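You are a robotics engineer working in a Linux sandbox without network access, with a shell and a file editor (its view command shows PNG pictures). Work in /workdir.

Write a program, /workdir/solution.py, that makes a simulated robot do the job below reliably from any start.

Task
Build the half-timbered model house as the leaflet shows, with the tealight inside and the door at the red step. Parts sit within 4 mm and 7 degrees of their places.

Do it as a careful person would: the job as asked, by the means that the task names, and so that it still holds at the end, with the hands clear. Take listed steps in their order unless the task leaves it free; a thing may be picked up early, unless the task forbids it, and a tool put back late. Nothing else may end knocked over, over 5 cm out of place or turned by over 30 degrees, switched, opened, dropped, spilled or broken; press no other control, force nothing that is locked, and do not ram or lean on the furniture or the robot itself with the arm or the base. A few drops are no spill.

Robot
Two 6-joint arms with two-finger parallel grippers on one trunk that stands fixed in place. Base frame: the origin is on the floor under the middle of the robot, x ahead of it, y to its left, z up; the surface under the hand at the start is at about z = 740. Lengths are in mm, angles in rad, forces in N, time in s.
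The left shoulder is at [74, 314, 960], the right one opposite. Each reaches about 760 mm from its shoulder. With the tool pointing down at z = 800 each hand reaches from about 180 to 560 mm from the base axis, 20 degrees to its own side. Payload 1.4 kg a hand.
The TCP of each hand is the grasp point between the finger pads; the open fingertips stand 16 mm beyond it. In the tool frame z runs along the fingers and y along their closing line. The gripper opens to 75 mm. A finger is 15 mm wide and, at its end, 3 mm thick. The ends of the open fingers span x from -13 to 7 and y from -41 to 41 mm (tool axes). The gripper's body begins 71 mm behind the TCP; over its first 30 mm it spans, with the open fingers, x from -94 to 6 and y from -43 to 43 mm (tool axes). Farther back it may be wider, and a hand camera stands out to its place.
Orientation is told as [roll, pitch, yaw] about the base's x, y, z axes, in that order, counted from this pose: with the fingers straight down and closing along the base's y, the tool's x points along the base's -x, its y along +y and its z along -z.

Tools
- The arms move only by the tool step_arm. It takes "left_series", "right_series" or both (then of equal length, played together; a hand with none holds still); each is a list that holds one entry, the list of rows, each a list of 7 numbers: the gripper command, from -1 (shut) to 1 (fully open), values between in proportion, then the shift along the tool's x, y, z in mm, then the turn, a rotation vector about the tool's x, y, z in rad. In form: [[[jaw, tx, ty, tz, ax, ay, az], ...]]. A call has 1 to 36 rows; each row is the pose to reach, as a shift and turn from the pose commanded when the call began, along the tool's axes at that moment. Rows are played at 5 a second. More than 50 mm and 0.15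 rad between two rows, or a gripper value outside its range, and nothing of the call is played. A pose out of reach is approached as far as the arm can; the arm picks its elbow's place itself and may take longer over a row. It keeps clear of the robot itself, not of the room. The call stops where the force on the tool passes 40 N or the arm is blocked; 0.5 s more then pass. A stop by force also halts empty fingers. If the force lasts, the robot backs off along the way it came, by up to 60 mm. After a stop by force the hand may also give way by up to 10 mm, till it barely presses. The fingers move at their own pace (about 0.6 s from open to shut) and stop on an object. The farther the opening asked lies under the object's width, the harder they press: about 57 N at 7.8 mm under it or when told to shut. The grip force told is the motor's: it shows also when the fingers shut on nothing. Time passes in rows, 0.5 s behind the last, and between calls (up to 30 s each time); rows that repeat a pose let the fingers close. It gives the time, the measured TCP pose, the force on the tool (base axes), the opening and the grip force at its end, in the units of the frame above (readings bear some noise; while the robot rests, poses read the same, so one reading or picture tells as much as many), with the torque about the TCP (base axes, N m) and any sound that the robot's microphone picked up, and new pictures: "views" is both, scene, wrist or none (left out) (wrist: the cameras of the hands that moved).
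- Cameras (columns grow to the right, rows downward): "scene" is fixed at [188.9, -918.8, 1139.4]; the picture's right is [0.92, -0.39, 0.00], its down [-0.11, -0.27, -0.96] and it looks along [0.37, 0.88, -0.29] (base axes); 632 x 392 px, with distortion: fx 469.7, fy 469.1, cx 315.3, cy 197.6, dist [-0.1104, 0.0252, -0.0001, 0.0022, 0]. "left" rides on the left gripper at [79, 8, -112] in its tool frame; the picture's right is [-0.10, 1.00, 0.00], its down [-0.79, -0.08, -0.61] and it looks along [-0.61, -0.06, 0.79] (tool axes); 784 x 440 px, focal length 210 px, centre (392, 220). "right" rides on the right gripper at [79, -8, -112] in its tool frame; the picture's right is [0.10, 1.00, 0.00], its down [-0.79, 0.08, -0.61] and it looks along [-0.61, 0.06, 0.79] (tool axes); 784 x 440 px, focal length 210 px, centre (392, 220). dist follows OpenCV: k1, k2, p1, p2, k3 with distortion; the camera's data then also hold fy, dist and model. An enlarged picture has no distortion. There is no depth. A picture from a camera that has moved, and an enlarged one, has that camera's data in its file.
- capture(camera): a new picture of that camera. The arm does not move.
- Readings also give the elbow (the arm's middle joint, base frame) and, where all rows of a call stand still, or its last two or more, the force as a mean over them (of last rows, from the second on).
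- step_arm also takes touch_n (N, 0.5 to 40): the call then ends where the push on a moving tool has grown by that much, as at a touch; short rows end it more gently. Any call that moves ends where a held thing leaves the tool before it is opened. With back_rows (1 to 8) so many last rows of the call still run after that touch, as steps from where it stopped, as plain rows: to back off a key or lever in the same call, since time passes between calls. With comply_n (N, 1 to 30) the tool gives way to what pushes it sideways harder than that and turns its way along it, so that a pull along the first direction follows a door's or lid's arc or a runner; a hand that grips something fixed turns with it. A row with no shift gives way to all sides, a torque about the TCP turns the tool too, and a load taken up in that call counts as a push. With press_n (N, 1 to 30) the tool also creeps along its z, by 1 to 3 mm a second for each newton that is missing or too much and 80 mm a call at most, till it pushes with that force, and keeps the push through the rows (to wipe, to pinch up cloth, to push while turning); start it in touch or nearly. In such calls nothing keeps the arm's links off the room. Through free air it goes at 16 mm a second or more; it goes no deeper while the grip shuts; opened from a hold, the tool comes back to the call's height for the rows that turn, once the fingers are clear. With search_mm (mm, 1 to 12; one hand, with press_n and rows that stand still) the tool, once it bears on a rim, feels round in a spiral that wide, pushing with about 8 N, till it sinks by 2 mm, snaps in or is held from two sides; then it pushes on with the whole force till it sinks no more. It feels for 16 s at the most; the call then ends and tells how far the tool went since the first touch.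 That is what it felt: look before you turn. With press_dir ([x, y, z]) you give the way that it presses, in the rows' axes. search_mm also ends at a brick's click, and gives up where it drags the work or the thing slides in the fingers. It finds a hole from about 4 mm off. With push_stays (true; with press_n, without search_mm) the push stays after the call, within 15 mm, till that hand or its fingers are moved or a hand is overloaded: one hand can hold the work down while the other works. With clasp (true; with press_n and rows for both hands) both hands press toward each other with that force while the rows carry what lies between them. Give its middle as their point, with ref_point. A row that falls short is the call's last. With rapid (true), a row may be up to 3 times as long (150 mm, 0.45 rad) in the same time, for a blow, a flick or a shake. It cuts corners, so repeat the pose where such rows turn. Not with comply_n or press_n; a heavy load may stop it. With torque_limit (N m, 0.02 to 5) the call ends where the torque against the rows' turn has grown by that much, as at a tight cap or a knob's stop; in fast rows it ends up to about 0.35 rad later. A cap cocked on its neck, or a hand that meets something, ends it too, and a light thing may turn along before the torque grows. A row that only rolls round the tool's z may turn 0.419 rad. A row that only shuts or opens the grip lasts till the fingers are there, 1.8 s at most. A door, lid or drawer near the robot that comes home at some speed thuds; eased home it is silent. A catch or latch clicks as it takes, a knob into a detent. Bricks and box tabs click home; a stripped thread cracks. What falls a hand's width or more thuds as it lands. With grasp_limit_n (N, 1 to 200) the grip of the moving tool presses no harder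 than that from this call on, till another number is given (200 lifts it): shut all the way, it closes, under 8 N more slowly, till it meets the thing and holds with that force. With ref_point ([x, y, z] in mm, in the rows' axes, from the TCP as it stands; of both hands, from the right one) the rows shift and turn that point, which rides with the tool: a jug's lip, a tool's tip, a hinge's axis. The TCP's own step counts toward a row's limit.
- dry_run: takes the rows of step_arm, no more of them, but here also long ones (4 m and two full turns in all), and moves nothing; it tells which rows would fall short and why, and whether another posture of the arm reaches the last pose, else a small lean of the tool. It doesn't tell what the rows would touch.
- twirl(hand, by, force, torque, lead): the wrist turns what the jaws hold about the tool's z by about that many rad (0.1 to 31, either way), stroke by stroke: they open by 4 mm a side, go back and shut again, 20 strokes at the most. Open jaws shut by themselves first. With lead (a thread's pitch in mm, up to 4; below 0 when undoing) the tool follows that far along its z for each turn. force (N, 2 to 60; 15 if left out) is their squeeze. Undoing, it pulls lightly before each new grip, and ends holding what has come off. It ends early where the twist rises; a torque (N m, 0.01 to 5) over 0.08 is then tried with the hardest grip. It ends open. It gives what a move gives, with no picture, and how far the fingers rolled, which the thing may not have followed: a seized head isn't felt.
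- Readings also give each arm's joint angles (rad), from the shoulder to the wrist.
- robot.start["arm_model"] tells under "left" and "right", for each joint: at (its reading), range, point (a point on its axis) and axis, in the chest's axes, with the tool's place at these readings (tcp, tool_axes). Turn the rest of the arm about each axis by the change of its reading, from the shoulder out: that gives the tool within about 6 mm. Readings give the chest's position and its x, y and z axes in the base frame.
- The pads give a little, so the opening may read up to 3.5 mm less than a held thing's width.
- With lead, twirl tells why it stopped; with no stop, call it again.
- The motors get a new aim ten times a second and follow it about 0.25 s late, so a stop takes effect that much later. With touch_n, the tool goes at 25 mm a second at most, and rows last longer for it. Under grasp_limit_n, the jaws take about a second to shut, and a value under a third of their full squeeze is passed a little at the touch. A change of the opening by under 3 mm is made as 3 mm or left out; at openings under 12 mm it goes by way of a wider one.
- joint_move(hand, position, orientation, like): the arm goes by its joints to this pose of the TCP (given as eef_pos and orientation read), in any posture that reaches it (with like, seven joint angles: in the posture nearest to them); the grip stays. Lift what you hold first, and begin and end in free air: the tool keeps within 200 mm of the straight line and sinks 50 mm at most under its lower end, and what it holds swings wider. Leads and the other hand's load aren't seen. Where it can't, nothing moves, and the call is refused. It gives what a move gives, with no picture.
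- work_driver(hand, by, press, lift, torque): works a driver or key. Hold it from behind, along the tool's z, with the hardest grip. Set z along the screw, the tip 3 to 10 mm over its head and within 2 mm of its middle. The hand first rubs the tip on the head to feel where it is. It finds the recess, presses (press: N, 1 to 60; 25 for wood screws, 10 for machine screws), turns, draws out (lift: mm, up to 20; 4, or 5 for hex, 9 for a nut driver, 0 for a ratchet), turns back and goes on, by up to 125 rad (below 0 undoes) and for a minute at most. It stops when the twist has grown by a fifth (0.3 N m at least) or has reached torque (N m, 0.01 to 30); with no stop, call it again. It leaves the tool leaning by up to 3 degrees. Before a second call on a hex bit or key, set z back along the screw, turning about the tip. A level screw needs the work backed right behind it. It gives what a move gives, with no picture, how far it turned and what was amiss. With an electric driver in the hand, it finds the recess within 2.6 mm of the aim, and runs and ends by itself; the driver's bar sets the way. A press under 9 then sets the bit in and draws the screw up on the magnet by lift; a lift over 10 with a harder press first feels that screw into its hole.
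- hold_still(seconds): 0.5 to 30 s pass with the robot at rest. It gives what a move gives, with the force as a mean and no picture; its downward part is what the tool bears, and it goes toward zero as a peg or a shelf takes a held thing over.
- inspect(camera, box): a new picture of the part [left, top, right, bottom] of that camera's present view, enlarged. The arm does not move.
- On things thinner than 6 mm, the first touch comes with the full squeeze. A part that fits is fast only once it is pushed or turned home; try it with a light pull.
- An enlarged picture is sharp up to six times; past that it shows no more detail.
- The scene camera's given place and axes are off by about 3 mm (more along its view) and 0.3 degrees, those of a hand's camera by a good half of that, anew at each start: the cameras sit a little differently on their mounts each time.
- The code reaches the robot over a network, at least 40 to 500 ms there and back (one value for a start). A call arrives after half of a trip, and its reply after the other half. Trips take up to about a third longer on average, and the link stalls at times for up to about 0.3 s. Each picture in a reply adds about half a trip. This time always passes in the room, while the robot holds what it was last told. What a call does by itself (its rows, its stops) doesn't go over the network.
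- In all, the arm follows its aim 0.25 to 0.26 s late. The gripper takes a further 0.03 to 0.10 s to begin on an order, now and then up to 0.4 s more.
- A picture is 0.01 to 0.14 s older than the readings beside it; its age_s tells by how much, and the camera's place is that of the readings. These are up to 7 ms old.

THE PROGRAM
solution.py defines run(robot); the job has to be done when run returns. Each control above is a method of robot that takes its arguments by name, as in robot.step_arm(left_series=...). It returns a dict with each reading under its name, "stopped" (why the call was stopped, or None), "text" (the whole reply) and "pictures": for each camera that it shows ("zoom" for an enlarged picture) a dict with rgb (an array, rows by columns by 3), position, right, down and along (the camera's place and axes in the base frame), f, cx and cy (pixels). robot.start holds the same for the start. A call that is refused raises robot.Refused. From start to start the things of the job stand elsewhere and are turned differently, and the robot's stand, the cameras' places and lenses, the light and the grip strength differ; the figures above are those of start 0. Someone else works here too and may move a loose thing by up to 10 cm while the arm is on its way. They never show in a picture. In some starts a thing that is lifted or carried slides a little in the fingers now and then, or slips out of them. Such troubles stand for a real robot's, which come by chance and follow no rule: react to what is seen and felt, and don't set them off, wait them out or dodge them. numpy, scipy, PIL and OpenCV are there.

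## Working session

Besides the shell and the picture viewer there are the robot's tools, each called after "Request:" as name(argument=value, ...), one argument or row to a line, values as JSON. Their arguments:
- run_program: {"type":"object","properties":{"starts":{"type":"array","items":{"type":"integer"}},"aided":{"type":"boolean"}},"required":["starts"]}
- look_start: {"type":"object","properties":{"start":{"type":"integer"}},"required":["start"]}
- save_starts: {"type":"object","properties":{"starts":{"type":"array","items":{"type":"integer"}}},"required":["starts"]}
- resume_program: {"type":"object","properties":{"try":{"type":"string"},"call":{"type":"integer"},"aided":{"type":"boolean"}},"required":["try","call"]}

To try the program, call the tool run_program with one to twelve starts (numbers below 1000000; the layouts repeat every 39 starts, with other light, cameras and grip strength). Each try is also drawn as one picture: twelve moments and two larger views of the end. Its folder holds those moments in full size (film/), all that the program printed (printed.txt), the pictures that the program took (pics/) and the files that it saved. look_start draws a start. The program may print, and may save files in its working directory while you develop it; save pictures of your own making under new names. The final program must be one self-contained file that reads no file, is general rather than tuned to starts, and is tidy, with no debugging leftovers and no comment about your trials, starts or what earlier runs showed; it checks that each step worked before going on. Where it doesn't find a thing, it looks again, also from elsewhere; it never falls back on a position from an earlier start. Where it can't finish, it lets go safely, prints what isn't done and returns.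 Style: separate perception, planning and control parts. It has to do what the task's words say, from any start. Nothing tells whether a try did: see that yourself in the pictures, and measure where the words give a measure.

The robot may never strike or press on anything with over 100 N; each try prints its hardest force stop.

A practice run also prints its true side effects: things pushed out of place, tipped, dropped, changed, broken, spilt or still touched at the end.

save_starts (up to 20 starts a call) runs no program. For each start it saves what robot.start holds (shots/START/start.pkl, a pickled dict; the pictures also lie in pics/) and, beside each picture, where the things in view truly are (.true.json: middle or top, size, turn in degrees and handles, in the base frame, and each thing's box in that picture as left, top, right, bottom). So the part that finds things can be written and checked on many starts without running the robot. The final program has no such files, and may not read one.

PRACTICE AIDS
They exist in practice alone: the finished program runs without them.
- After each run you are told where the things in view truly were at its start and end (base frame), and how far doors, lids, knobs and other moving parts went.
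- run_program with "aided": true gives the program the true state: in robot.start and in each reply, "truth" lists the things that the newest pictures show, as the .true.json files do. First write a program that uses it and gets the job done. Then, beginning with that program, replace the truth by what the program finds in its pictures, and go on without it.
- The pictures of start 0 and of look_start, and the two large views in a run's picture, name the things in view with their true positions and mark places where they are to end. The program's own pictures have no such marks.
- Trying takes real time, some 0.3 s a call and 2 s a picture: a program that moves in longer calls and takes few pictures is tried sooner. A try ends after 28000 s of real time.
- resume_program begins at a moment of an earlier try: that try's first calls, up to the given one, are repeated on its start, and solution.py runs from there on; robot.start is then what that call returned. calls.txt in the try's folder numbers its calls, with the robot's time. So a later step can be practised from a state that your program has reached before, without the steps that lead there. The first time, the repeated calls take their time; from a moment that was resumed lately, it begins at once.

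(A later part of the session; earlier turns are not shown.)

View /workdir/v/m.png

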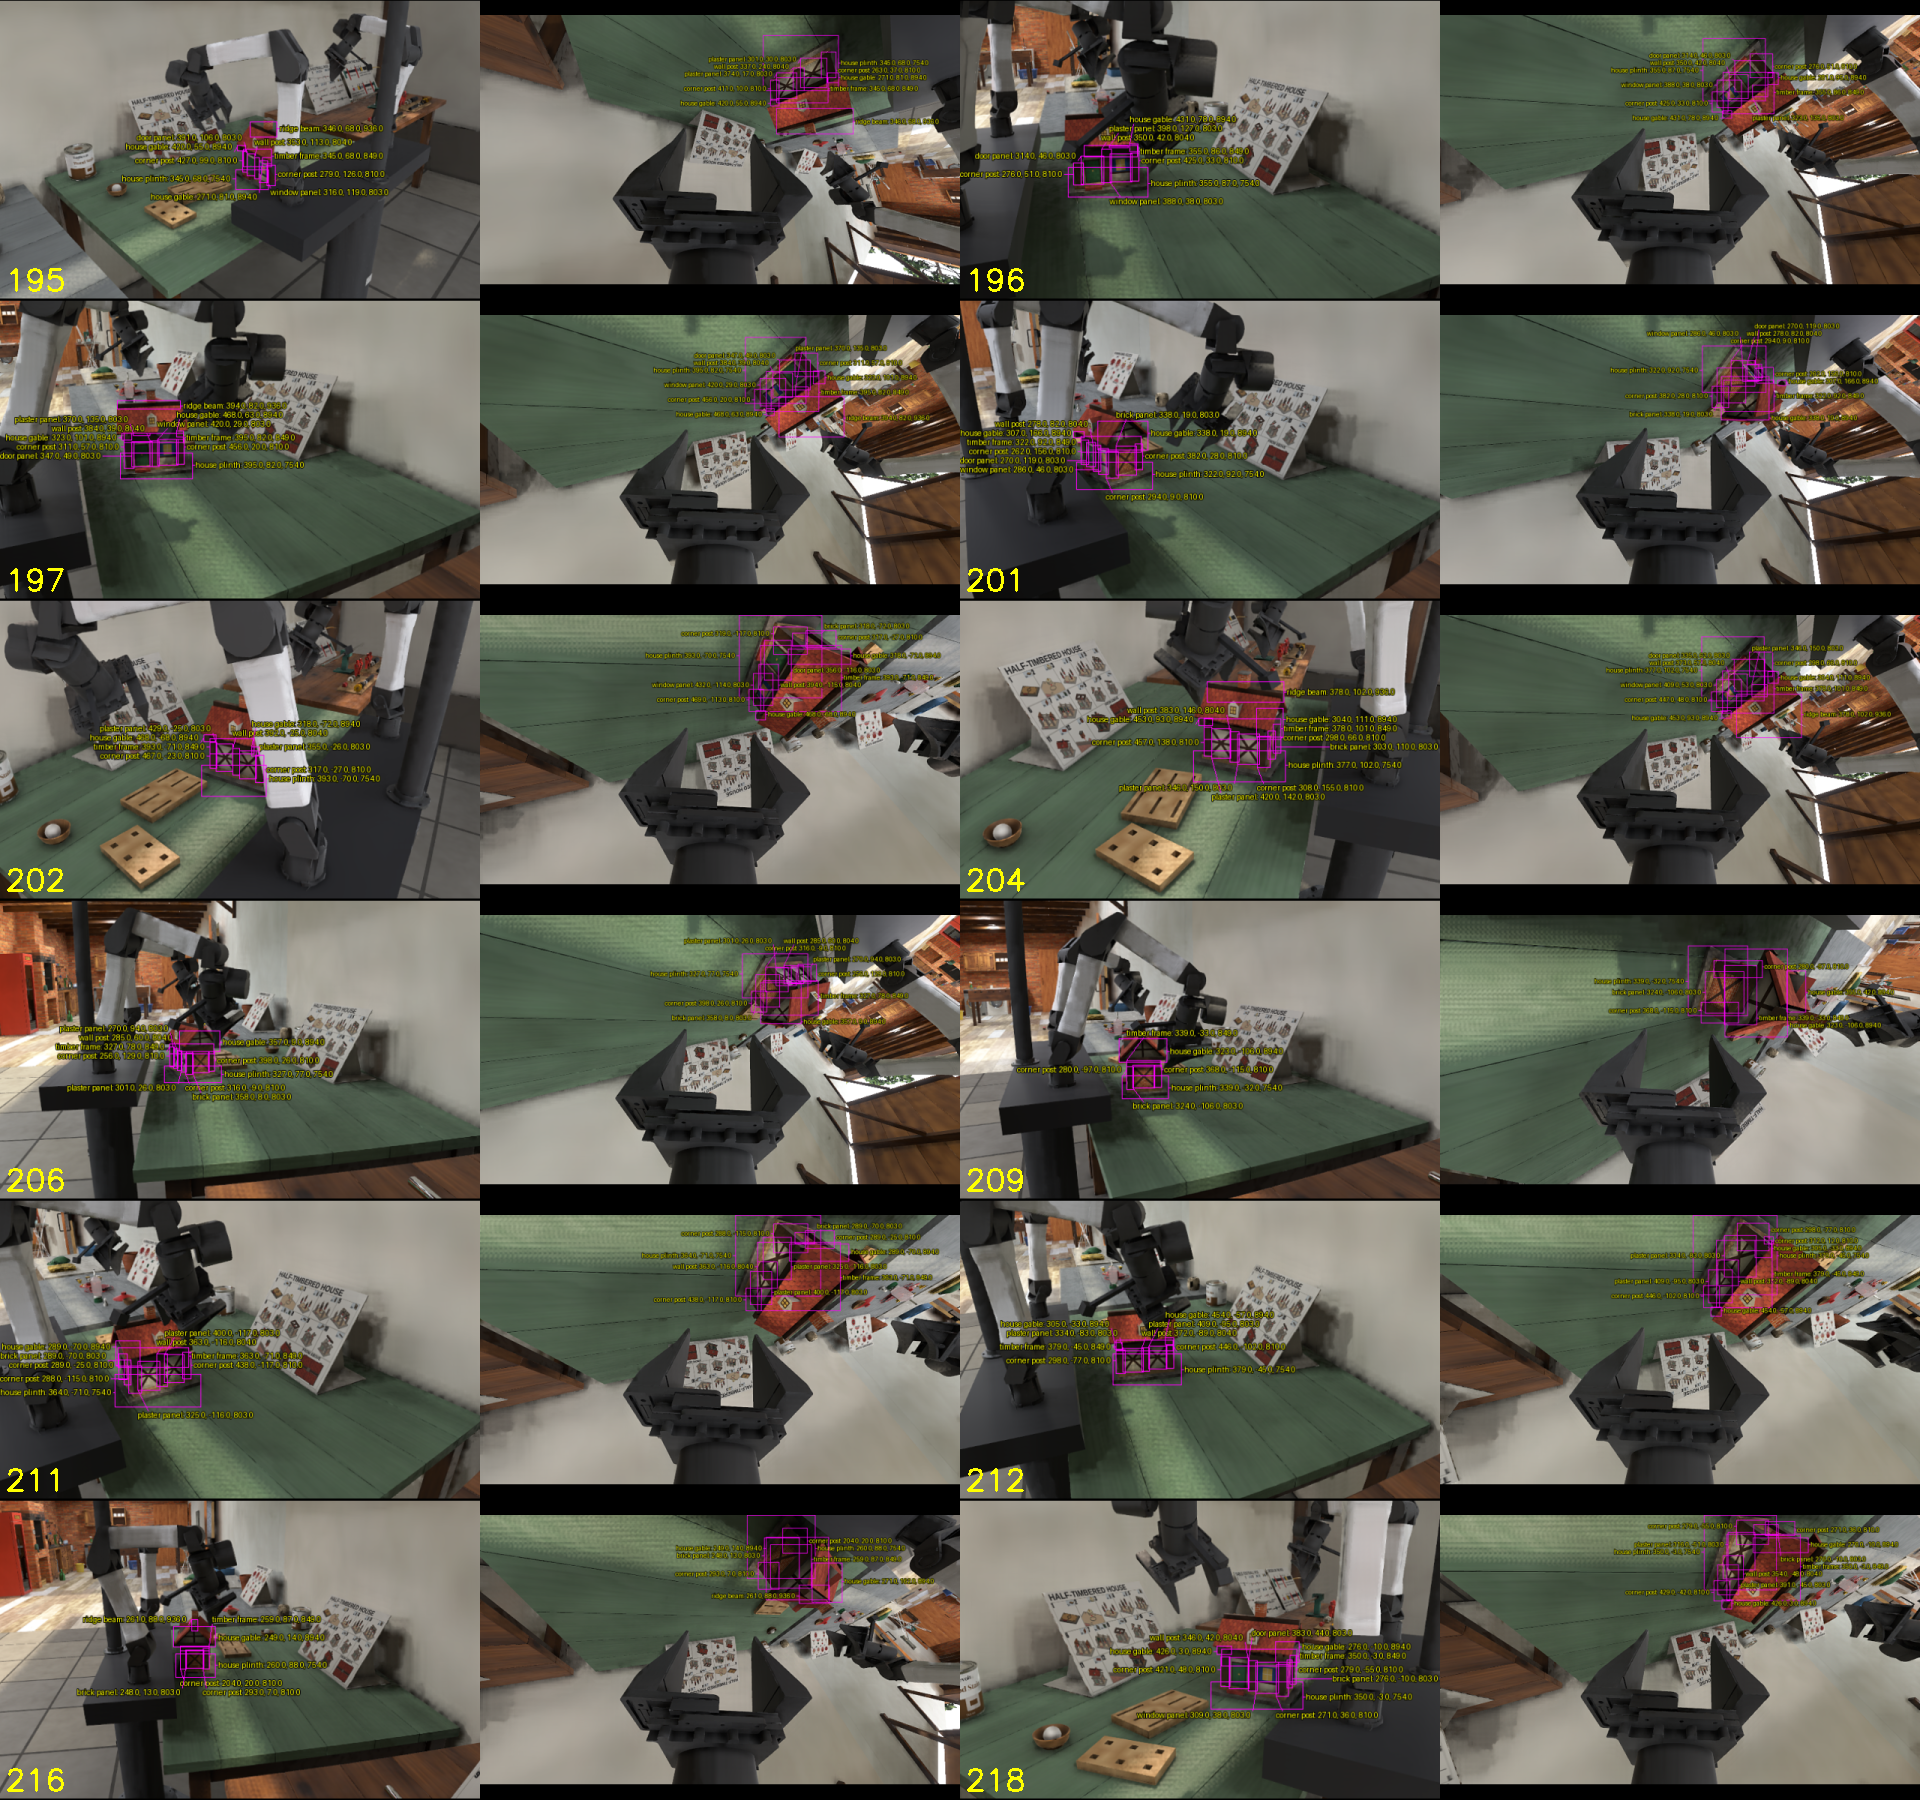

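```bash
cd /workdir && cat src/20_parts.py; cat dev/snap.py; ls dev
```

```text
# ======================================================================
# The kit: what each part looks like, where it can be held, where it goes
# ======================================================================

COLOURS = {
    "unknown": (0, 0, 0), "hand": (30, 30, 30), "table": (70, 86, 64), "wood": (150, 115, 76),
    "stone": (82, 77, 71), "red": (108, 40, 31), "brass": (110, 78, 20), "dark": (14, 11, 9),
    "timber": (52, 37, 29), "plaster": (135, 130, 118), "brick": (104, 62, 45),
    "green": (40, 80, 55), "blue": (38, 67, 117), "yellow": (157, 137, 71), "wax": (135, 129, 111),
}
(UNKNOWN, HAND, TABLE, WOOD, STONE, RED, BRASS, DARK, TIMBER, PLASTER, BRICK, GREEN, BLUE,
 YELLOW, WAX) = range(len(COLOURS))

TABLE_Z = 740.0
BOARD_Z = 24.0
FRAME_Z = BOARD_Z + 78.0
GABLE_Z = FRAME_Z + 15.0
RIDGE_Z = GABLE_Z + 66.0
CHIMNEY_Z = RIDGE_Z + 22.0
SOCKETS = [(x, y) for x in (-75, 0, 75) for y in (-45, 45)]
ROOT_HALF = np.sqrt(0.5)
MAKESHIFT = 3.1


class Kind:
    """A kind of thing.

    A hold is a pad point, the closing direction, the width and a cost; from MAKESHIFT on, it only does
    for moving the thing about the table. A shove is the point where a fingertip goes, the way that it
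    pushes, the height of the wall that it meets, and how high up that wall it may touch; with no wall,
    it presses on the top and drags. The falls are the turns by which the thing can come to lie on a
    side, and the slack is how far the closing fingers can turn it on the table.
    """

    def __init__(self, name, solids, hull=None, turns=1, holds=(), depth=0.0, stand=0.0, weight=0.2, shoves=(), falls=(),
                 slack=30 * DEG):
        self.name, self.weight, self.shoves, self.falls, self.slack = name, weight, shoves, falls, slack
        self.shape = Shape(solids, round_about_z=turns > 4)
        self.hull = self.shape if hull is None else Shape(hull)
        self.turns = [flat_pose(0, 0, 0, 2 * np.pi * k / turns) for k in range(turns)]
        self.holds = holds
        self.depth = depth  # how far it is guided, along its own z, on the way into its place
        self.stand = stand  # height of its origin over the table when it stands upright
        self.slender = bool(falls) and self.hull.high[2] > 60
        self.leanings = [rot_exp(rot_log(falls[0]) * share) for share in (0.28, 0.5, 0.84) if self.slender]

    def lying(self, turn, floor):
        """Its pose when it lies turned like this on a floor, with its middle over the origin."""
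        return pose(np.r_[-(turn @ self.shape.middle)[:2], floor - (self.hull.corners @ turn[2]).min()], turn)


def bar(a, b, width):
    """The outline of a strip between two points."""
    a, b = np.array(a, float), np.array(b, float)
    side = unit(np.array([a[1] - b[1], b[0] - a[0]])) * width / 2
    return [a - side, b - side, b + side, a + side]


def shoves_around(half_x, half_y, along_x, along_y, floor, wall, highest=np.inf, askew=(0.0,)):
    """Shoves against the four walls of a rectangle."""
    return [(point, heading + turn, wall, highest) for turn in askew for s in (-1, 1) for point, heading in
            [((x, s * half_y, floor), -s * np.pi / 2) for x in along_x]
            + [((s * half_x, y, floor), (s + 1) * np.pi / 2) for y in along_y]]


def drags_from(points, turns=(-90, -60, -30, 0, 30, 60, 90)):
    """Drags from points on a top, and from those opposite, away from the middle."""
    return [((s * x, s * y, z), np.arctan2(s * y, s * x) + turn * DEG, 0, np.inf) for x, y, z in points for s in (-1, 1) for turn in turns]


def side_falls(count):
    return [rot_y(np.pi / 2) @ rot_z(k * np.pi / 2) for k in range(count)]


def shallow_holds(z, aside, width, cost):
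    """Holds near each face of a square upright, for the fingertips alone."""
    return [((-s * aside * np.sin(angle), s * aside * np.cos(angle), z), angle, width, cost)
            for angle in (0, np.pi / 2) for s in (-1, 1)]


def plinth_kind():
    hull = [block(-104.5, 104.5, -74.6, 74.6, 0, 12, STONE), block(-88, 88, -58, 58, 12, BOARD_Z, WOOD),
            block(-59.8, -15.2, -72.8, -58, 12, 20.5, RED)]
    outer, inner = circle(22.8, sides=14), circle(20, sides=14)
    ring = [prism([outer[k - 1], outer[k], inner[k], inner[k - 1]], BOARD_Z, 27.3, BRASS) for k in range(14)]
    holes = [block(x - 6.45, x + 6.45, y - 6.45, y + 6.45, BOARD_Z - 0.3, BOARD_Z + 0.02, DARK)
             for x, y in SOCKETS]
    shoves = [(point, *rest) for point, *rest in shoves_around(88, 58, (-73, -40, 0, 40, 73), (-43, 0, 43), 12, 12, askew=(-0.2, 0.2))
              if not (point[1] == -58 and -70 < point[0] < -5)]
    return Kind("plinth", hull + ring + holes, hull + [prism(circle(23.1, sides=8), BOARD_Z, 28, BRASS)],
                weight=12.0, shoves=shoves)


def tealight_kind():
    body = prism(circle(19, sides=32), 0, 18.2, WAX)
    flame = [taper(circle(2.9, sides=10), circle(3.9, sides=10), 18.2, 22.5, BRASS),
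             taper(circle(3.9, sides=10), circle(1.1, sides=10), 22.5, 32.5, BRASS)]
    hull = [prism(circle(18.8, sides=12), 0, 18.2, WAX), block(-3.5, 3.5, -3.5, 3.5, 18.2, 33, BRASS)]
    holds = [((0, 0, z), angle, 38, cost) for angle in np.arange(12) * np.pi / 12
             for z, cost in ((16.0, 0.0), (19.0, 0.6))]
    shoves = [((-19 * np.cos(angle), -19 * np.sin(angle), 9), angle, 9, 9) for angle in np.arange(24) * np.pi / 12]
    return Kind("tealight", [body] + flame, hull, 12, holds, 3.0, shoves=shoves, falls=side_falls(1), slack=0.0)


def post_kind(name, peg, corner):
    if corner:
        body = [(-10, 6, -10, 6), (6, 10, -10, -3.6), (-10, -3.6, 6, 10), (3.6, 10, 3.6, 10)]
    else:
        body = [(-6, 6, -3.6, 3.6), (-10, 10, 3.6, 10), (-10, 10, -10, -3.6)]
    tenon = block(-5.8, 5.8, -5.8, 5.8, -11, 0, TIMBER)
    top = 78 + peg
    solids = [block(*sides, 0, 78, TIMBER) for sides in body] + [
        tenon, prism(circle(3.9, sides=12), 78, top - 2, WOOD),
        taper(circle(3.9, sides=12), circle(2.7, sides=12), top - 2, top, WOOD)]
    hull = [block(-10, 10, -10, 10, 0, 78, TIMBER), tenon, prism(circle(4, sides=6), 78, top, WOOD)]
    holds = [((0, 0, z), angle, 20, cost) for angle in (0, np.pi / 2) for z, cost in ((60, 0.0), (68, 0.2))]
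    holds += shallow_holds(60, 5, 20, 1.5) + [((0, 0, z), angle, 20, MAKESHIFT) for angle in (0, np.pi / 2) for z in (14, 36)]
    return Kind(name, solids, hull, 1 if corner else 2, holds, 11.0, 11.0, falls=side_falls(4 if corner else 2))


def panel_kind(name, half, ground, prints):
    solids = [block(-half, half, -2.98, 2.98, 0, 77, WOOD), block(0.02 - half, half - 0.02, -3, 3, 0.02, 76.98, ground)]
    solids += [prism(outline, -3.01 - 0.01 * k, 3.01 + 0.01 * k, colour, 1)
               for k, (outline, colour) in enumerate(prints)]
    holds = [((x, 0, z), np.pi / 2, 6, abs(x) / 40 + cost) for x in (0, -8, 8, -15, 15)
             for z, cost in ((62, 0.0), (69, 0.4))]
    holds += [((0, y, z), 0, 2 * half, MAKESHIFT) for y in (-8.5, 8.5) for z in (44, 64) if 2 * half < 65]
    return Kind(name, solids, [block(-half, half, -3, 3, 0, 77, ground)], 2, holds, 78.0, falls=[rot_x(np.pi / 2)])


def braces(half):
    return [(bar((-half * side, 2.5), (half * side, 74.5), 6.8), TIMBER) for side in (-1, 1)]


def frame_kind():
    beams = [block(-85, 85, 35, 55, 0, 14.8, TIMBER), block(-85, 85, -55, -35, 0, 14.8, TIMBER)]
    beams += [block(x - 10, x + 10, -35, 35, 0, 14.8, TIMBER) for x in (-75, 0, 75)]
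    holes = [prism(circle(4.75, x, y, 12), 14.5, 14.82, DARK) for x, y in SOCKETS]
    holds = [((0, y, z), 0, 20, abs(y) / 20 + cost) for y in (0, -12, 12) for z, cost in ((11.5, 0.0), (14.5, 0.6))]
    shoves = shoves_around(85, 55, (-65, 0, 65), (-35, 35), 2, 13) + shoves_around(-65, -35, (-37, 37), (0,), 2, 13)
    return Kind("timber frame", beams + holes, beams, 2, holds, 25.0, weight=1.1, shoves=shoves)


def gable_kind():
    beam = block(-10, 10, -80, 80, 0, 12, TIMBER)
    wall = prism([(-70, 12), (70, 12), (16, 66), (-16, 66)], -4, 4, PLASTER, 0)
    extras, prints = [], [rectangle(-3.6, 3.6, 12, 65.98), rectangle(-40, 40, 34, 39.8)]
    for s in (-1, 1):
        extras.append(prism([(7.7 * s, 66), (16 * s, 66), (7.7 * s, 74.1)], -4, 4, TIMBER, 0))
        extras.append(prism([(70.7 * s, 12), (80 * s, 12), (76.3 * s, 17.6)], -6, 6, TIMBER, 0))
        prints.append([(60.3 * s, 12), (69.9 * s, 12), (15.9 * s, 65.98), (6.3 * s, 65.98)])
    prints = [prism(outline, -4.02, 4.02, TIMBER, 0) for outline in prints]
    holds = [((0, y, z), 0, 8, cost) for y, z, cost in ((0, 50, 0.0), (0, 58, 0.3), (-20, 48, 0.9), (20, 48, 0.9))]
    shoves = shoves_around(10, 80, (0,), (-74, 74), 2, 16, 9)
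    return Kind("gable", [beam, wall] + extras + prints, [beam, wall] + extras, 2, holds, 10.0, weight=0.7, shoves=shoves, slack=45 * DEG)


def ridge_kind():
    hull = [block(-100, 100, -6.9, 6.9, 0, 22, TIMBER),
            taper(rectangle(-69, 69, -6.8, 6.8), rectangle(-70.4, 70.4, -6.8, 6.8), -6, 0, TIMBER),
            block(-3.8, 3.8, -3.8, 3.8, 22, 31.7, WOOD)]
    holds = [((0, 0, z), np.pi / 2, 13.8, cost) for z, cost in ((12, 0.0), (17, 0.3))]
    holds += [((x, 0, 15), np.pi / 2, 13.8, 1.6) for x in (-30, 30)]
    holds += [((x, 0, 17), np.pi / 2, 13.8, 2.6) for x in (-50, 50)]
    holds += [((0, 0, z), 0, 7.6, MAKESHIFT) for z in (32, 34.5)]
    shoves = shoves_around(0, 6.9, (-60, -30, 30, 60), (), -4, 26, 6) + shoves_around(100, 6.9, (-88, 88), (0,), 2, 20, 12)
    return Kind("ridge beam", hull, hull, 2, holds, 8.1, 6.0, 0.5, shoves, slack=45 * DEG)


def roof_kind():
    def at(x, up, back=0.0):
        """A point of the dormer, up its front and back from it."""
        return x, -25.6 + ROOT_HALF * (up + back), 6 + ROOT_HALF * (up - back)

    def pane(half, low, high, proud, colour):
        outline = rectangle(-half, half, low, high)
        return Solid([at(*p, -proud) for p in outline], [at(*p, 0.2) for p in outline], colour)

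    front = [(-13.1, 29.5), (13.1, 29.5), (0, 41.6)]
    hull = [block(-100, 100, -42.95, 42.95, 0, 6, RED),
            prism([at(0, 0)[1:], at(0, 29.5)[1:], at(0, 29.5, 29.5)[1:]], -13.1, 13.1, PLASTER, 0),
            Solid([at(*p, 0.05) for p in front], [at(*p, p[1]) for p in front], RED)]
    hull += [block(x - 4, x + 4, -26, 26, -5, 0, WOOD) for x in (-65.5, 65.5)]
    prints = [Solid([at(*p) for p in front], [at(*p, 0.05) for p in front], PLASTER),
              pane(7.8, 7.7, 27.4, 0.02, TIMBER), pane(6.0, 9.5, 25.6, 0.04, YELLOW)]
    holds = [((0, -4.7, z), 0, 26.2, cost) for z, cost in ((16.5, 0.0), (19, 0.4), (21, 1.0))]
    shoves = shoves_around(100, 43, (-85, -45, 0, 45, 85), (-28, 0, 28), -2, 8) + drags_from([(58, 0, 6)])
    return Kind("roof half", hull + prints, hull, 1, holds, 7.5, 5.0, 0.9, shoves)


def chimney_kind():
    solids = [block(-11.8, 11.8, -11.8, 11.8, 0, 34.5, BRICK), block(-13.7, 13.7, -13.7, 13.7, 34.5, 37.5, STONE)]
    holds = [((0, 0, z), angle, 27.4, cost) for angle in (0, np.pi / 2) for z, cost in ((31, 0.0), (36, 0.3))]
    return Kind("chimney", solids, solids, 4, holds + shallow_holds(37, 9, 27.4, 1.0), 9.7, weight=0.1,
                shoves=shoves_around(12, 12, (-4, 4), (-4, 4), 6, 31, 6), falls=side_falls(1))


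PLINTH, TEALIGHT, FRAME = plinth_kind(), tealight_kind(), frame_kind()
GABLE, RIDGE, ROOF, CHIMNEY = gable_kind(), ridge_kind(), roof_kind(), chimney_kind()
CORNER_POST, WALL_POST = post_kind("corner post", 25, True), post_kind("wall post", 13, False)
PLASTER_PANEL = panel_kind("plaster panel", 30.9, PLASTER,
                           braces(28.5) + [(rectangle(-30.85, 30.85, 35.4, 41.6), TIMBER)])
BRICK_PANEL = panel_kind("brick panel", 38.45, BRICK, braces(36))
DOOR_PANEL = panel_kind("door panel", 30.9, PLASTER,
                        [(rectangle(-21, 21, 0.1, 66.7), TIMBER), (rectangle(-18, 18, 0.1, 63.4), GREEN)])
WINDOW_PANEL = panel_kind("window panel", 30.9, PLASTER,
                          [(rectangle(-24.7, 24.7, 25.5, 64), BLUE), (rectangle(-12.5, 12.5, 28.5, 61.5), YELLOW),
                           (rectangle(-30.85, 30.85, 20.5, 25.5), TIMBER)])
POST_RACK = Kind("post rack", [block(-75, 75, -48, 48, 0, 16.7, WOOD)])
PANEL_RACK = Kind("panel rack", [block(-100, 100, -61, 61, 0, 16.7, WOOD)])
RACK_DEPTH = 13.0
BOARD_TOPS = {POST_RACK: 16.7, PANEL_RACK: 16.7, PLINTH: BOARD_Z}
LOPSIDED = (PLINTH, ROOF, POST_RACK)  # these look nearly the same when turned half round
TABLE_TOP = Shape([block(-3000, 3000, -3000, 3000, TABLE_Z - 30, TABLE_Z, TABLE)])

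RACKED = {
    POST_RACK: [(kind, flat_pose(x, y, 17, yaw * DEG)) for kind, x, y, yaw in (
        (CORNER_POST, -52, 26, 0), (CORNER_POST, 0, 26, -90), (CORNER_POST, 52, 26, 0),
        (CORNER_POST, -52, -26, -90), (WALL_POST, 0, -26, 0), (WALL_POST, 52, -26, -90))],
    PANEL_RACK: [(kind, pose((x, y, 4))) for kind, x, y in (
        (DOOR_PANEL, -54, -46), (WINDOW_PANEL, 54, -46), (PLASTER_PANEL, -54, 0),
        (PLASTER_PANEL, 54, 0), (BRICK_PANEL, -54, 46), (BRICK_PANEL, 54, 46))],
}


def roof_seat(yaw):
    """A roof half lies on the gables' slopes with its eave against their stops."""
    eave = pose((0, -70.3, GABLE_Z + 11.7), rot_x(45 * DEG))
    return flat_pose(0, 0, 0, yaw) @ eave @ pose((0, 42.95, 0))


# The parts that a part rests on, and the points on them that decide where it goes.
CARRIERS = {
    GABLE: (FRAME, [(x, y, 15) for x, y in SOCKETS]),
    RIDGE: (GABLE, [(0, 0, 66)]),
    ROOF: (GABLE, [(0, 0, 45)]),
    CHIMNEY: (RIDGE, [(-4, 0, 28), (4, 0, 28)]),
}
PEG_TOPS = (103.0, 91.0)  # a panel passes these on its way down to the grooves
ENTRY_SHIFTS = {ROOF: (0.0, 2.2)}  # where the way in lies beside the place itself
# Farther aside than this, a roof's runner rides on a gable, and a panel wedges the posts apart.
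SIDE_PLAY = {ROOF: 2.7} | {kind: 3.4 for kind, _ in RACKED[PANEL_RACK]}

# The leaflet's steps: the parts of each, with their places on the plinth.
LEAFLET = [
    [(TEALIGHT, pose((0, 0, BOARD_Z)))],
    [(CORNER_POST, flat_pose(x, y, BOARD_Z, yaw * DEG))
     for x, y, yaw in ((-75, -45, 0), (75, -45, 90), (75, 45, 180), (-75, 45, -90))],
    [(WALL_POST, pose((0, y, BOARD_Z))) for y in (-45, 45)],
    [(PLASTER_PANEL, pose((x, 45, BOARD_Z))) for x in (-37.5, 37.5)],
    [(BRICK_PANEL, flat_pose(x, 0, BOARD_Z, 90 * DEG)) for x in (-75, 75)],
    [(WINDOW_PANEL, pose((37.5, -45, BOARD_Z))), (DOOR_PANEL, pose((-37.5, -45, BOARD_Z)))],
    [(FRAME, pose((0, 0, FRAME_Z)))],
    [(GABLE, pose((x, 0, GABLE_Z))) for x in (-75, 75)],
    [(RIDGE, pose((0, 0, RIDGE_Z)))],
    [(ROOF, roof_seat(yaw)) for yaw in (0, np.pi)],
    [(CHIMNEY, pose((0, 0, CHIMNEY_Z)))],
]
exec(open('/workdir/dev/plan.py').read().split("def lean")[0])
def snap(run,n):
    n=min((int(f[-8:-4]) for f in glob.glob(f'/workdir/runs/{run}/snap/*.pkl')),key=lambda k:abs(k-n-.1))
    W,name,d,truth=U(open(f'/workdir/runs/{run}/snap/{n:04d}.pkl','rb')).load()
    d['rgb']=cv2.imdecode(d['rgb'],1); h=[h for h in W.hands if h.name==name][0]
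    return W,h,View(Picture(d),h),truth
def wire(im,v,W,things=None,col=(0,255,255),sc=1):
    S=Sight(W); cam=v.hand.camera
    for t in things or W.things:
        e=Edges(v.picture,Group([(t.kind.shape,np.eye(4))]),inverse(cam.pose)@t.pose,S.bodies(cam,[t])+[(TABLE_TOP,inverse(cam.pose))],900)
        for p in e.pixels: cv2.circle(im,tuple(int(a) for a in np.rint(((p+.5)*sc-.5)*8)),4,col,-1,cv2.LINE_AA,3)
    return im
if __name__=='__main__':
    ims=[]; run=sys.argv[1]
    for a in sys.argv[2:]:
        raw=a.endswith('r'); n=int(a.rstrip('r')); W,h,v,tr=snap(run,n); im=show(v.picture)
        if not raw: wire(im,v,W)
        cv2.putText(im,f'{n}',(5,20),0,.7,(255,255,255),2); ims.append(im)
    tile(ims,2)
all.sh
ba.py
base0.py
base1.py
calls.py
dabs.py
drags.py
ed.py
ends.py
exp_far.py
fall.py
first.py
geometry_old.py
hook.py
ins.sh
kin0.py
lenient.py
lib.py
mock.py
models.py
multi.py
new.py
plan.py
q.py
seg.sh
shoves.py
shovestat.py
snap.py
stat.py
state.py
sum.py
surv.py
tru.py
vision_old.py
```

```bash
cd /workdir && cat src/80_job.py src/68_lookout.py; tail -n 25 runs/027_start195/trace.txt | cut -c1-200
```

```text
# ======================================================================
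# The job: the leaflet's steps in their order, and what to do when one goes wrong
# ======================================================================

MOST_SITE_STEPS, MOST_STROKES = 16, 8
MOST_STEPS, MOST_SETBACKS = 30, 10  # for one part


class Job:
    def __init__(self, robot):
        self.crew = Crew(robot)
        self.world, self.planner = self.crew.world, self.crew.planner
        self.lookout = Lookout(self.crew)
        self.builder = Builder(self.crew, self.lookout)
        self.plinth, self.setbacks = self.world.things[0], 0
        self.goals = [(kind, Goal(self.plinth, place, kind.depth, True)) for step in LEAFLET for kind, place in step]

    def open_goals(self):
        filled = [(thing.kind, thing.seat.place) for thing in self.world.things if thing.built]
        return [(kind, goal) for kind, goal in self.goals
                if not any(other is kind and gap(place, goal.place)[0] < 1 for other, place in filled)]

    def attempt(self, step, *arguments):
        """Does a step; after trouble, finds out where things are."""
        lost = None
        try:
            return step(*arguments)
        except Trouble as trouble:
            print(f"Setback: {trouble}.")
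            self.setbacks += 1
            if isinstance(trouble, Missing):
                lost = trouble.thing
        for hand in self.world.hands:
            if self.crew.held(hand) and not self.builder.has_grip(hand):
                lost = self.crew.held(hand)
        return lost and self.attempt(self.lookout.search, lost)

    def take(self, thing, taking):
        with self.crew.noting_snags(taking.hand, thing.pose @ taking.station):
            self.builder.take(thing, taking)

    def set_down(self, thing, setting):
        with self.crew.noting_snags(setting.hand, setting.goal.pose @ setting.grip):
            self.builder.set_down(thing, setting)

    def carry_out(self, move):
        if isinstance(move, Shove):
            self.builder.shove(move)
        elif isinstance(move, Raking):
            self.take(move.post, move.taking)
            for _ in range(MOST_STROKES):
                if not (shove := plan_fetch(self.planner, move.thing, Pusher(move.taking.hand, move.post.kind, move.post.place))):
                    break
                self.builder.shove(shove)
                self.builder.check_grip(move.taking.hand)
        else:
            self.take(move.thing, move.taking)
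            self.set_down(move.thing, move.setting)

    def put_away(self, goals=()):
        """Sets down a part that is still in a hand: at one of the goals, or else on a rest. Tells whether there was one."""
        for hand in self.world.hands:
            if thing := self.crew.held(hand):
                standing = self.planner.standing()
                choices = [[each for kind, goal in goals if kind is thing.kind for each in goal.variants(kind)],
                           self.planner.rests_for(thing, standing),
                           *(self.planner.table_rests(thing.kind, standing, turn) for turn in (*thing.kind.falls, np.eye(3)))]
                settings = (self.planner.setting_for(hand, thing, each) for each in choices[np.clip(thing.fumbles - 2, 0, 2):])
                if not (setting := next(filter(None, settings), None)):
                    raise Trouble(f"there is no way to set the {thing.kind.name} down")
                self.set_down(thing, setting)
                return True
        return False

    def bring_plinth_nearer(self):
        """Does the next move toward a site where the arms reach the whole house; tells whether it is there."""
        if not self.plinth.known:
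            raise Missing(self.plinth)
        if self.put_away():
            return False
        move, site = plan_site(self.planner, self.plinth)
        self.crew.choose_waiting(site)
        if move:
            self.carry_out(move)
        return move is None

    def advance(self, kind, goals):
        """Does the next move toward having a part of this kind built in."""
        if self.put_away([(kind, goal) for goal in goals]):
            return
        things = [thing for thing in self.world.things if thing.kind is kind and not thing.built]
        for thing in [self.plinth] + things:
            if not thing.known:
                raise Missing(base_of(thing))
        if not (move := plan_move(self.planner, things, goals)):
            raise Trouble(f"there is no way to build the {kind.name} in")
        self.carry_out(move)

    def build(self):
        for _ in range(MOST_SITE_STEPS):
            if self.attempt(self.bring_plinth_nearer):
                break
        steps, least = 0, np.inf
        while left := self.open_goals():
            if len(left) < least:
                steps, self.setbacks, least = 0, 0, len(left)
            if steps >= MOST_STEPS or self.setbacks >= MOST_SETBACKS:
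                break
            kind, steps = left[0][0], steps + 1
            self.attempt(self.advance, kind, [goal for each, goal in left if each is kind])

    def finish(self):
        for _ in range(4):
            self.attempt(self.put_away)
        for hand in self.world.hands:
            self.attempt(self.crew.step_aside, hand)
        left = self.open_goals()
        print("Not built in: " + ", ".join(kind.name for kind, _ in left) + "." if left else "The house is built.")


def run(robot):
    cv2.setNumThreads(1)
    job = Job(robot)
    job.lookout.survey()
    job.build()
    job.finish()
# ======================================================================
# Perception at work: finding the kit, and checking each step
# ======================================================================

SURVEY_POSES = [(-3 * DEG, 270, 1015), (25 * DEG, 370, 1105)]  # lean, reach and height of the tools
LOOK_SPOTS = [(x, y, TABLE_Z) for x in (620, 350) for y in (-400, -50, 100, 450)]
LOOSE_KINDS = (PLINTH, PANEL_RACK, POST_RACK, FRAME, ROOF, ROOF, GABLE, GABLE, RIDGE, CHIMNEY, TEALIGHT)
UNSEEN = pose((0, 0, -5000))
IN_RACK = spread(0.4, 0.4, 0.2, 1 * DEG, 1 * DEG, 2 * DEG)
SEATED = spread(0.6, 0.6, 0.2, 0.5 * DEG, 0.5 * DEG, 1.5 * DEG)
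ASTRAY = spread([3] * 3, [5 * DEG] * 3)
LEANING = spread(2.5, 2.5, 2, 9 * DEG, 9 * DEG, 5 * DEG)
SEARCH_RADIUS = 160.0


def sliding(thing, shift, turn, rise=0.0):
    """The doubt that comes of sliding over the table, in the thing's axes."""
    axes = adjoint(pose(rotation=thing.pose[:3, :3].T))
    return axes @ spread(shift, shift, rise, rise / 170, rise / 170, turn) @ axes.T


def between_pads(thing, shift, turn, across=0.0, tilt=0.0):
    """The doubt that comes of sliding between the fingers, in the thing's axes."""
    axes = adjoint(inverse(thing.place) @ pose((0, 0, PAD)))
    return axes @ spread(shift, across, shift, tilt, turn, tilt) @ axes.T


def corners_of(thing):
    return apply(thing.pose, thing.kind.hull.corners)


def base_of(thing):
    """The thing that stands on the table, with this one on it."""
    return thing if thing.support is None else base_of(thing.support)


def offset_between(kind, place, other):
    """How far the middle of a thing lies from where it would at another pose, and how far it is turned."""
    middle = pose(kind.shape.middle)
    distance, angle = min((gap(place @ middle, other @ turn @ middle) for turn in kind.turns), key=lambda each: each[1])
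    if kind.shape.round_about_z:
        angle = np.arccos(min(1.0, place[:3, 2] @ other[:3, 2]))
    return distance, angle


class Lookout:
    def __init__(self, crew):
        self.crew, self.world, self.cameras, self.sight = crew, crew.world, crew.cameras, Sight(crew.world)
        for kind in LOOSE_KINDS:
            thing = self.world.add_thing(kind, None, UNSEEN, ON_TABLE)
            for racked, place in RACKED.get(kind, ()):
                self.world.add_thing(racked, thing, place, IN_RACK)

    def survey(self):
        """Finds the kit on the table; looks from more places for what doesn't show at first."""
        planner, views = self.crew.planner, []
        for lean, reach, height in SURVEY_POSES:
            for hand, arm in self.crew.arms.items():
                tool = pose(arm_base(hand.side) * [1, 1, 0] + (reach, 0, height), rot_y(-lean) @ FINGERS_DOWN)
                with contextlib.suppress(Trouble):
                    arm.travel([hand.joints, joints_for(tool, hand.side)])
                views.append(self.cameras[hand].wide_view())
                planner.waiting[hand] = hand.joints
        missing = [thing for thing in self.world.things if thing.support is None and not self.sight.find(views, thing)]
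        planner.ground = Ground(self.sight, views)
        for spot in LOOK_SPOTS:
            if missing and (view := self.view_from_elsewhere(np.array(spot))):
                missing = [thing for thing in missing if not self.sight.find([view], thing)]
                planner.ground.add(self.sight, [view])

    def view_from_elsewhere(self, spot, distance=380.0, radius=SEARCH_RADIUS):
        """A view of the table round a spot, from a new place each time; None if no hand gets there."""
        for hand in sorted(self.world.hands, key=lambda hand: hand.side * spot[1] + self.crew.rng.normal(0, 80)):
            last = unit(hand.camera.pose[:3, 3] - spot)
            joints = viewpoint(self.crew.planner.room(hand), self.crew.cover(hand), spot, distance, 55 * DEG, self.crew.rng,
                               lambda q, cameras: 12 * np.maximum(unit(cameras - spot) @ last - 0.8, 0))
            with contextlib.suppress(Trouble):
                if joints is not None:
                    self.crew.make_way_for(hand)
                    self.crew.go_to(hand, joints)
                    return self.view_round(hand, spot, radius)
        return None

    def view_round(self, hand, spot, radius=SEARCH_RADIUS):
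        return self.cameras[hand].view_of(np.c_[circle(radius, *spot[:2], 8), np.full(8, TABLE_Z + 30)], 0)

    def looks(self, spot):
        """Views round a spot, if there is one, and then of the whole table; each with the distance to search within."""
        if spot is not None:
            yield [self.view_round(hand, spot) for hand in self.world.hands], SEARCH_RADIUS
        for each, radius in [(spot, SEARCH_RADIUS)] * 3 * (spot is not None) + [(np.array(each), np.inf) for each in LOOK_SPOTS]:
            if view := self.view_from_elsewhere(each):
                yield [view], radius

    def search(self, thing):
        """Looks for a thing in the seats that it may have dropped into, near where it was, and then everywhere."""
        spot = np.r_[apply(thing.pose, thing.kind.shape.middle)[:2], TABLE_Z] if thing.known else None
        boards = [each for each in self.world.things if each.kind in BOARD_TOPS and each.known and thing.kind.holds]
        low = [body for body in self.crew.planner.standing([thing]) if body.high[2] < TABLE_Z + 55]
        floors = Room(None, np.full(MAP_SIZE, TABLE_Z), low).heights
        highest = cv2.dilate(floors, disc(20)) + 5
        thing.seat = None
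        if thing.kind.holds:
            self.world.reset(thing, None, UNSEEN, ON_TABLE)
        for views, radius in self.looks(spot):
            for goal in thing.haunts:
                if self.shows_at(views, thing, goal, SURE_FIT):
                    return self.accept(thing, goal)
                self.world.reset(thing, None, UNSEEN, ON_TABLE)

            def allowed(points):
                near = spot is None or np.linalg.norm(points[:, :2] - spot[:2], axis=1) < radius
                return near & in_work_area(points) & (points[:, 2] < look_up(highest, points))

            quality = self.sight.find(views, thing, allowed, boards, floors)
            plain = quality > PLAIN_FIT and stands_on_table(thing.kind, thing.pose) and not thing.kind.slender
            if plain or quality and self.look_closer(thing):
                return self.crew.planner.ground.add(self.sight, views)
            if thing.kind.holds:
                self.world.reset(thing, None, UNSEEN, ON_TABLE)
        self.world.reset(thing, None, UNSEEN, ON_TABLE)

    def look_closer(self, thing):
        """Measures a thing that seems to have been found from near by, from two sides; tells whether it is there."""
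        views, middle, size = [], apply(thing.pose, thing.kind.shape.middle), thing.kind.shape.radius
        for _ in range(2):
            view = self.view_from_elsewhere(middle, 200 + size, 40 + size)
            there = view and self.sight.follow(view, thing, spread([5] * 3, [7 * DEG] * 3))
            if there is False:
                return False
            views += [view] * bool(there)
        if views and thing.kind in (CORNER_POST, WALL_POST):
            self.sight.pick_turn(views, thing, np.arange(4 // len(thing.kind.turns)) * np.pi / 2)
        return bool(views)

    def locate(self, hand, thing, leeway=(10, 7 * DEG)):
        """Measures a thing that a hand works on; tells whether it is there, or None if it is hidden."""
        base = base_of(thing)
        view = self.cameras[hand].view_of(np.vstack([corners_of(thing), corners_of(base)]), 10 + leeway[0])
        there = self.sight.follow(view, base, sliding(base, *leeway))
        if there and base is not thing and self.sight.follow(view, thing, LEANING, POOR_FIT, 0.3) is False:
            raise Missing(thing)
        return there

    def sight_work(self, hand, thing, goal, close):
        """Measures a held part against the place where it goes, with both cameras."""
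        support, corners = goal.support, thing.kind.hull.corners
        foot = corners[corners[:, 2] < 20]
        points = np.vstack([apply(thing.pose, foot if close else corners), apply(goal.pose @ pose((0, 0, goal.depth)), foot)])
        views = [self.cameras[hand].view_of(points if close or support is None else np.vstack([points, corners_of(support)]),
                                            35 if close else 10)]
        if support is not None and self.sight.follow(views[0], support, sliding(support, 8, 5 * DEG)) is False and not close:
            raise Missing(support)
        found = self.sight_part(views[0], thing, goal)
        if support is not None:
            view = self.cameras[self.crew.other(hand)].view_of(np.vstack([points, corners_of(support)]), 10)
            if self.sight.follow(view, support):
                views.append(view)
                found = self.sight_part(view, thing, goal) or found
        if found is False and support is not None:
            raise Trouble(f"the {thing.kind.name} doesn't show in the hand")
        if goal.final and not close:
            self.review(views)

    def sight_part(self, view, thing, goal):
        """Measures a held part, which may have slid in the fingers, and the parts that it is to rest on."""
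        for carrier in self.world.carriers(thing.kind) if goal.final else ():
            self.sight.follow(view, carrier)
        return (self.sight.follow(view, thing, between_pads(thing, 4, 8 * DEG))
                or self.sight.follow(view, thing, between_pads(thing, 9, 22 * DEG)))

    def review(self, views):
        """Looks whether the parts that were built in are still there."""
        for thing in self.world.things:
            if thing.built and self.sight.is_gone(views, thing):
                thing.haunts = [thing.seat]
                raise Missing(thing)

    def shows_at(self, views, thing, goal, least=GOOD_FIT):
        """Takes a part to stand at a goal, and tells whether the views show it there or close by."""
        support, shown = goal.support, False
        self.world.reset(thing, support, inverse(support.pose) @ self.world.seat_pose(thing.kind, goal), SEATED)
        views = [view for view in views if self.sight.follow(view, support, sliding(support, 8, 5 * DEG)) is not False]
        for view in sorted(views, key=lambda view: -self.sight.extent(view, thing)):
            shown = self.sight.follow(view, thing, None if shown else ASTRAY if goal.final else LEANING, least, 0.1) or shown
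        return shown

    @staticmethod
    def accept(thing, goal):
        distance, angle = offset_between(thing.kind, thing.pose, goal.pose)
        if distance > 3.5 or angle > 6 * DEG:
            raise Trouble(f"the {thing.kind.name} stands {distance:.1f} mm and {angle / DEG:.0f} degrees off")
        thing.seat = goal if goal.final else None

    def confirm(self, hand, thing, goal):
        """Looks whether a part that was let go stands at its goal."""
        points = np.vstack([corners_of(thing), corners_of(goal.support)])
        views = [self.cameras[each].view_of(points) for each in (hand, self.crew.other(hand))]
        if not self.shows_at(views, thing, goal):
            raise Missing(thing)
        self.accept(thing, goal)
        if goal.final:
            self.review(views)
1139.5 c620     fit corner post q0.00 n0 [0.0 0.0 0.0][0.0 0.0 0.0]  
1139.5 c620     fit corner post q0.75 n102 [-0.1 0.2 -0.2][-0.1 -0.1 -0.5]  
1139.5 c620     fit corner post q0.00 n0 [0.0 0.0 0.0][0.0 0.0 0.0]  
1139.5 c620     fit corner post q0.81 n60 [-0.4 0.3 0.0][-0.1 -0.1 -0.4]  
1139.5 c620     fit wall post q0.00 n0 [0.0 -0.0 0.0][0.0 0.0 0.0]  
1139.5 c620     fit wall post q0.68 n122 [0.6 0.5 -0.3][-0.1 -0.1 -0.1]  
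1139.5 c620     fit wall post q0.00 n0 [-0.0 0.0 0.0][0.0 0.0 0.0]  
1139.5 c620     fit wall post q0.00 n0 [0.0 -0.0 0.0][0.0 0.0 0.0]  
1139.5 c620     fit timber frame q0.00 n0 [-0.0 -0.0 0.0][0.0 0.0 0.0]  
1139.5 c620     fit timber frame q0.82 n114 [-0.6 0.1 -0.1][0.5 -0.7 -0.6]  
1139.5 c620     fit roof half q0.00 n0 [-0.0 0.0 -0.0][0.0 0.0 0.0]  
1139.5 c620     fit roof half q0.69 n720 [1.5 1.0 1.0][0.9 -0.9 -0.6]  
1139.5 c620     fit roof half q0.87 n245 [-1.1 -0.0 -0.3][-0.1 -1.1 -0.1]  
1139.5 c620     fit gable q0.00 n0 [-0.0 -0.0 0.0][0.0 0.0 0.0]  
1139.5 c620     fit gable q0.77 n58 [-0.2 -0.5 0.1][0.4 0.1 0.1]  
1139.5 c620     fit gable q0.00 n0 [-0.0 0.0 0.0][0.0 0.0 0.0]  
1139.5 c620     fit gable q0.66 n132 [0.5 -0.8 0.2][-0.0 -0.2 -0.8]  
1139.5 c620     fit ridge beam q0.93 n227 [-0.9 0.6 0.4][0.5 -0.0 -0.8]  
1139.5 c620     fit chimney q0.87 n131 [0.0 0.6 0.3][-0.3 0.5 0.0]  
1139.5 c620     fit tealight q0.00 n0 [0.0 -0.0 0.0][0.0 0.0 0.0]  
1139.5 c620     fit tealight q0.00 n0 [-0.0 -0.0 0.0][0.0 0.0 0.0]  
1139.5 c620 DONE chimney [-0.7 -1.0 0.3][0.1 0.3 0.1]
1146.0 c621   travel right 2 [335 -312 1086] w 75.0
1146.0 c621 PRINT The house is built.
1146.0 c621 END
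```

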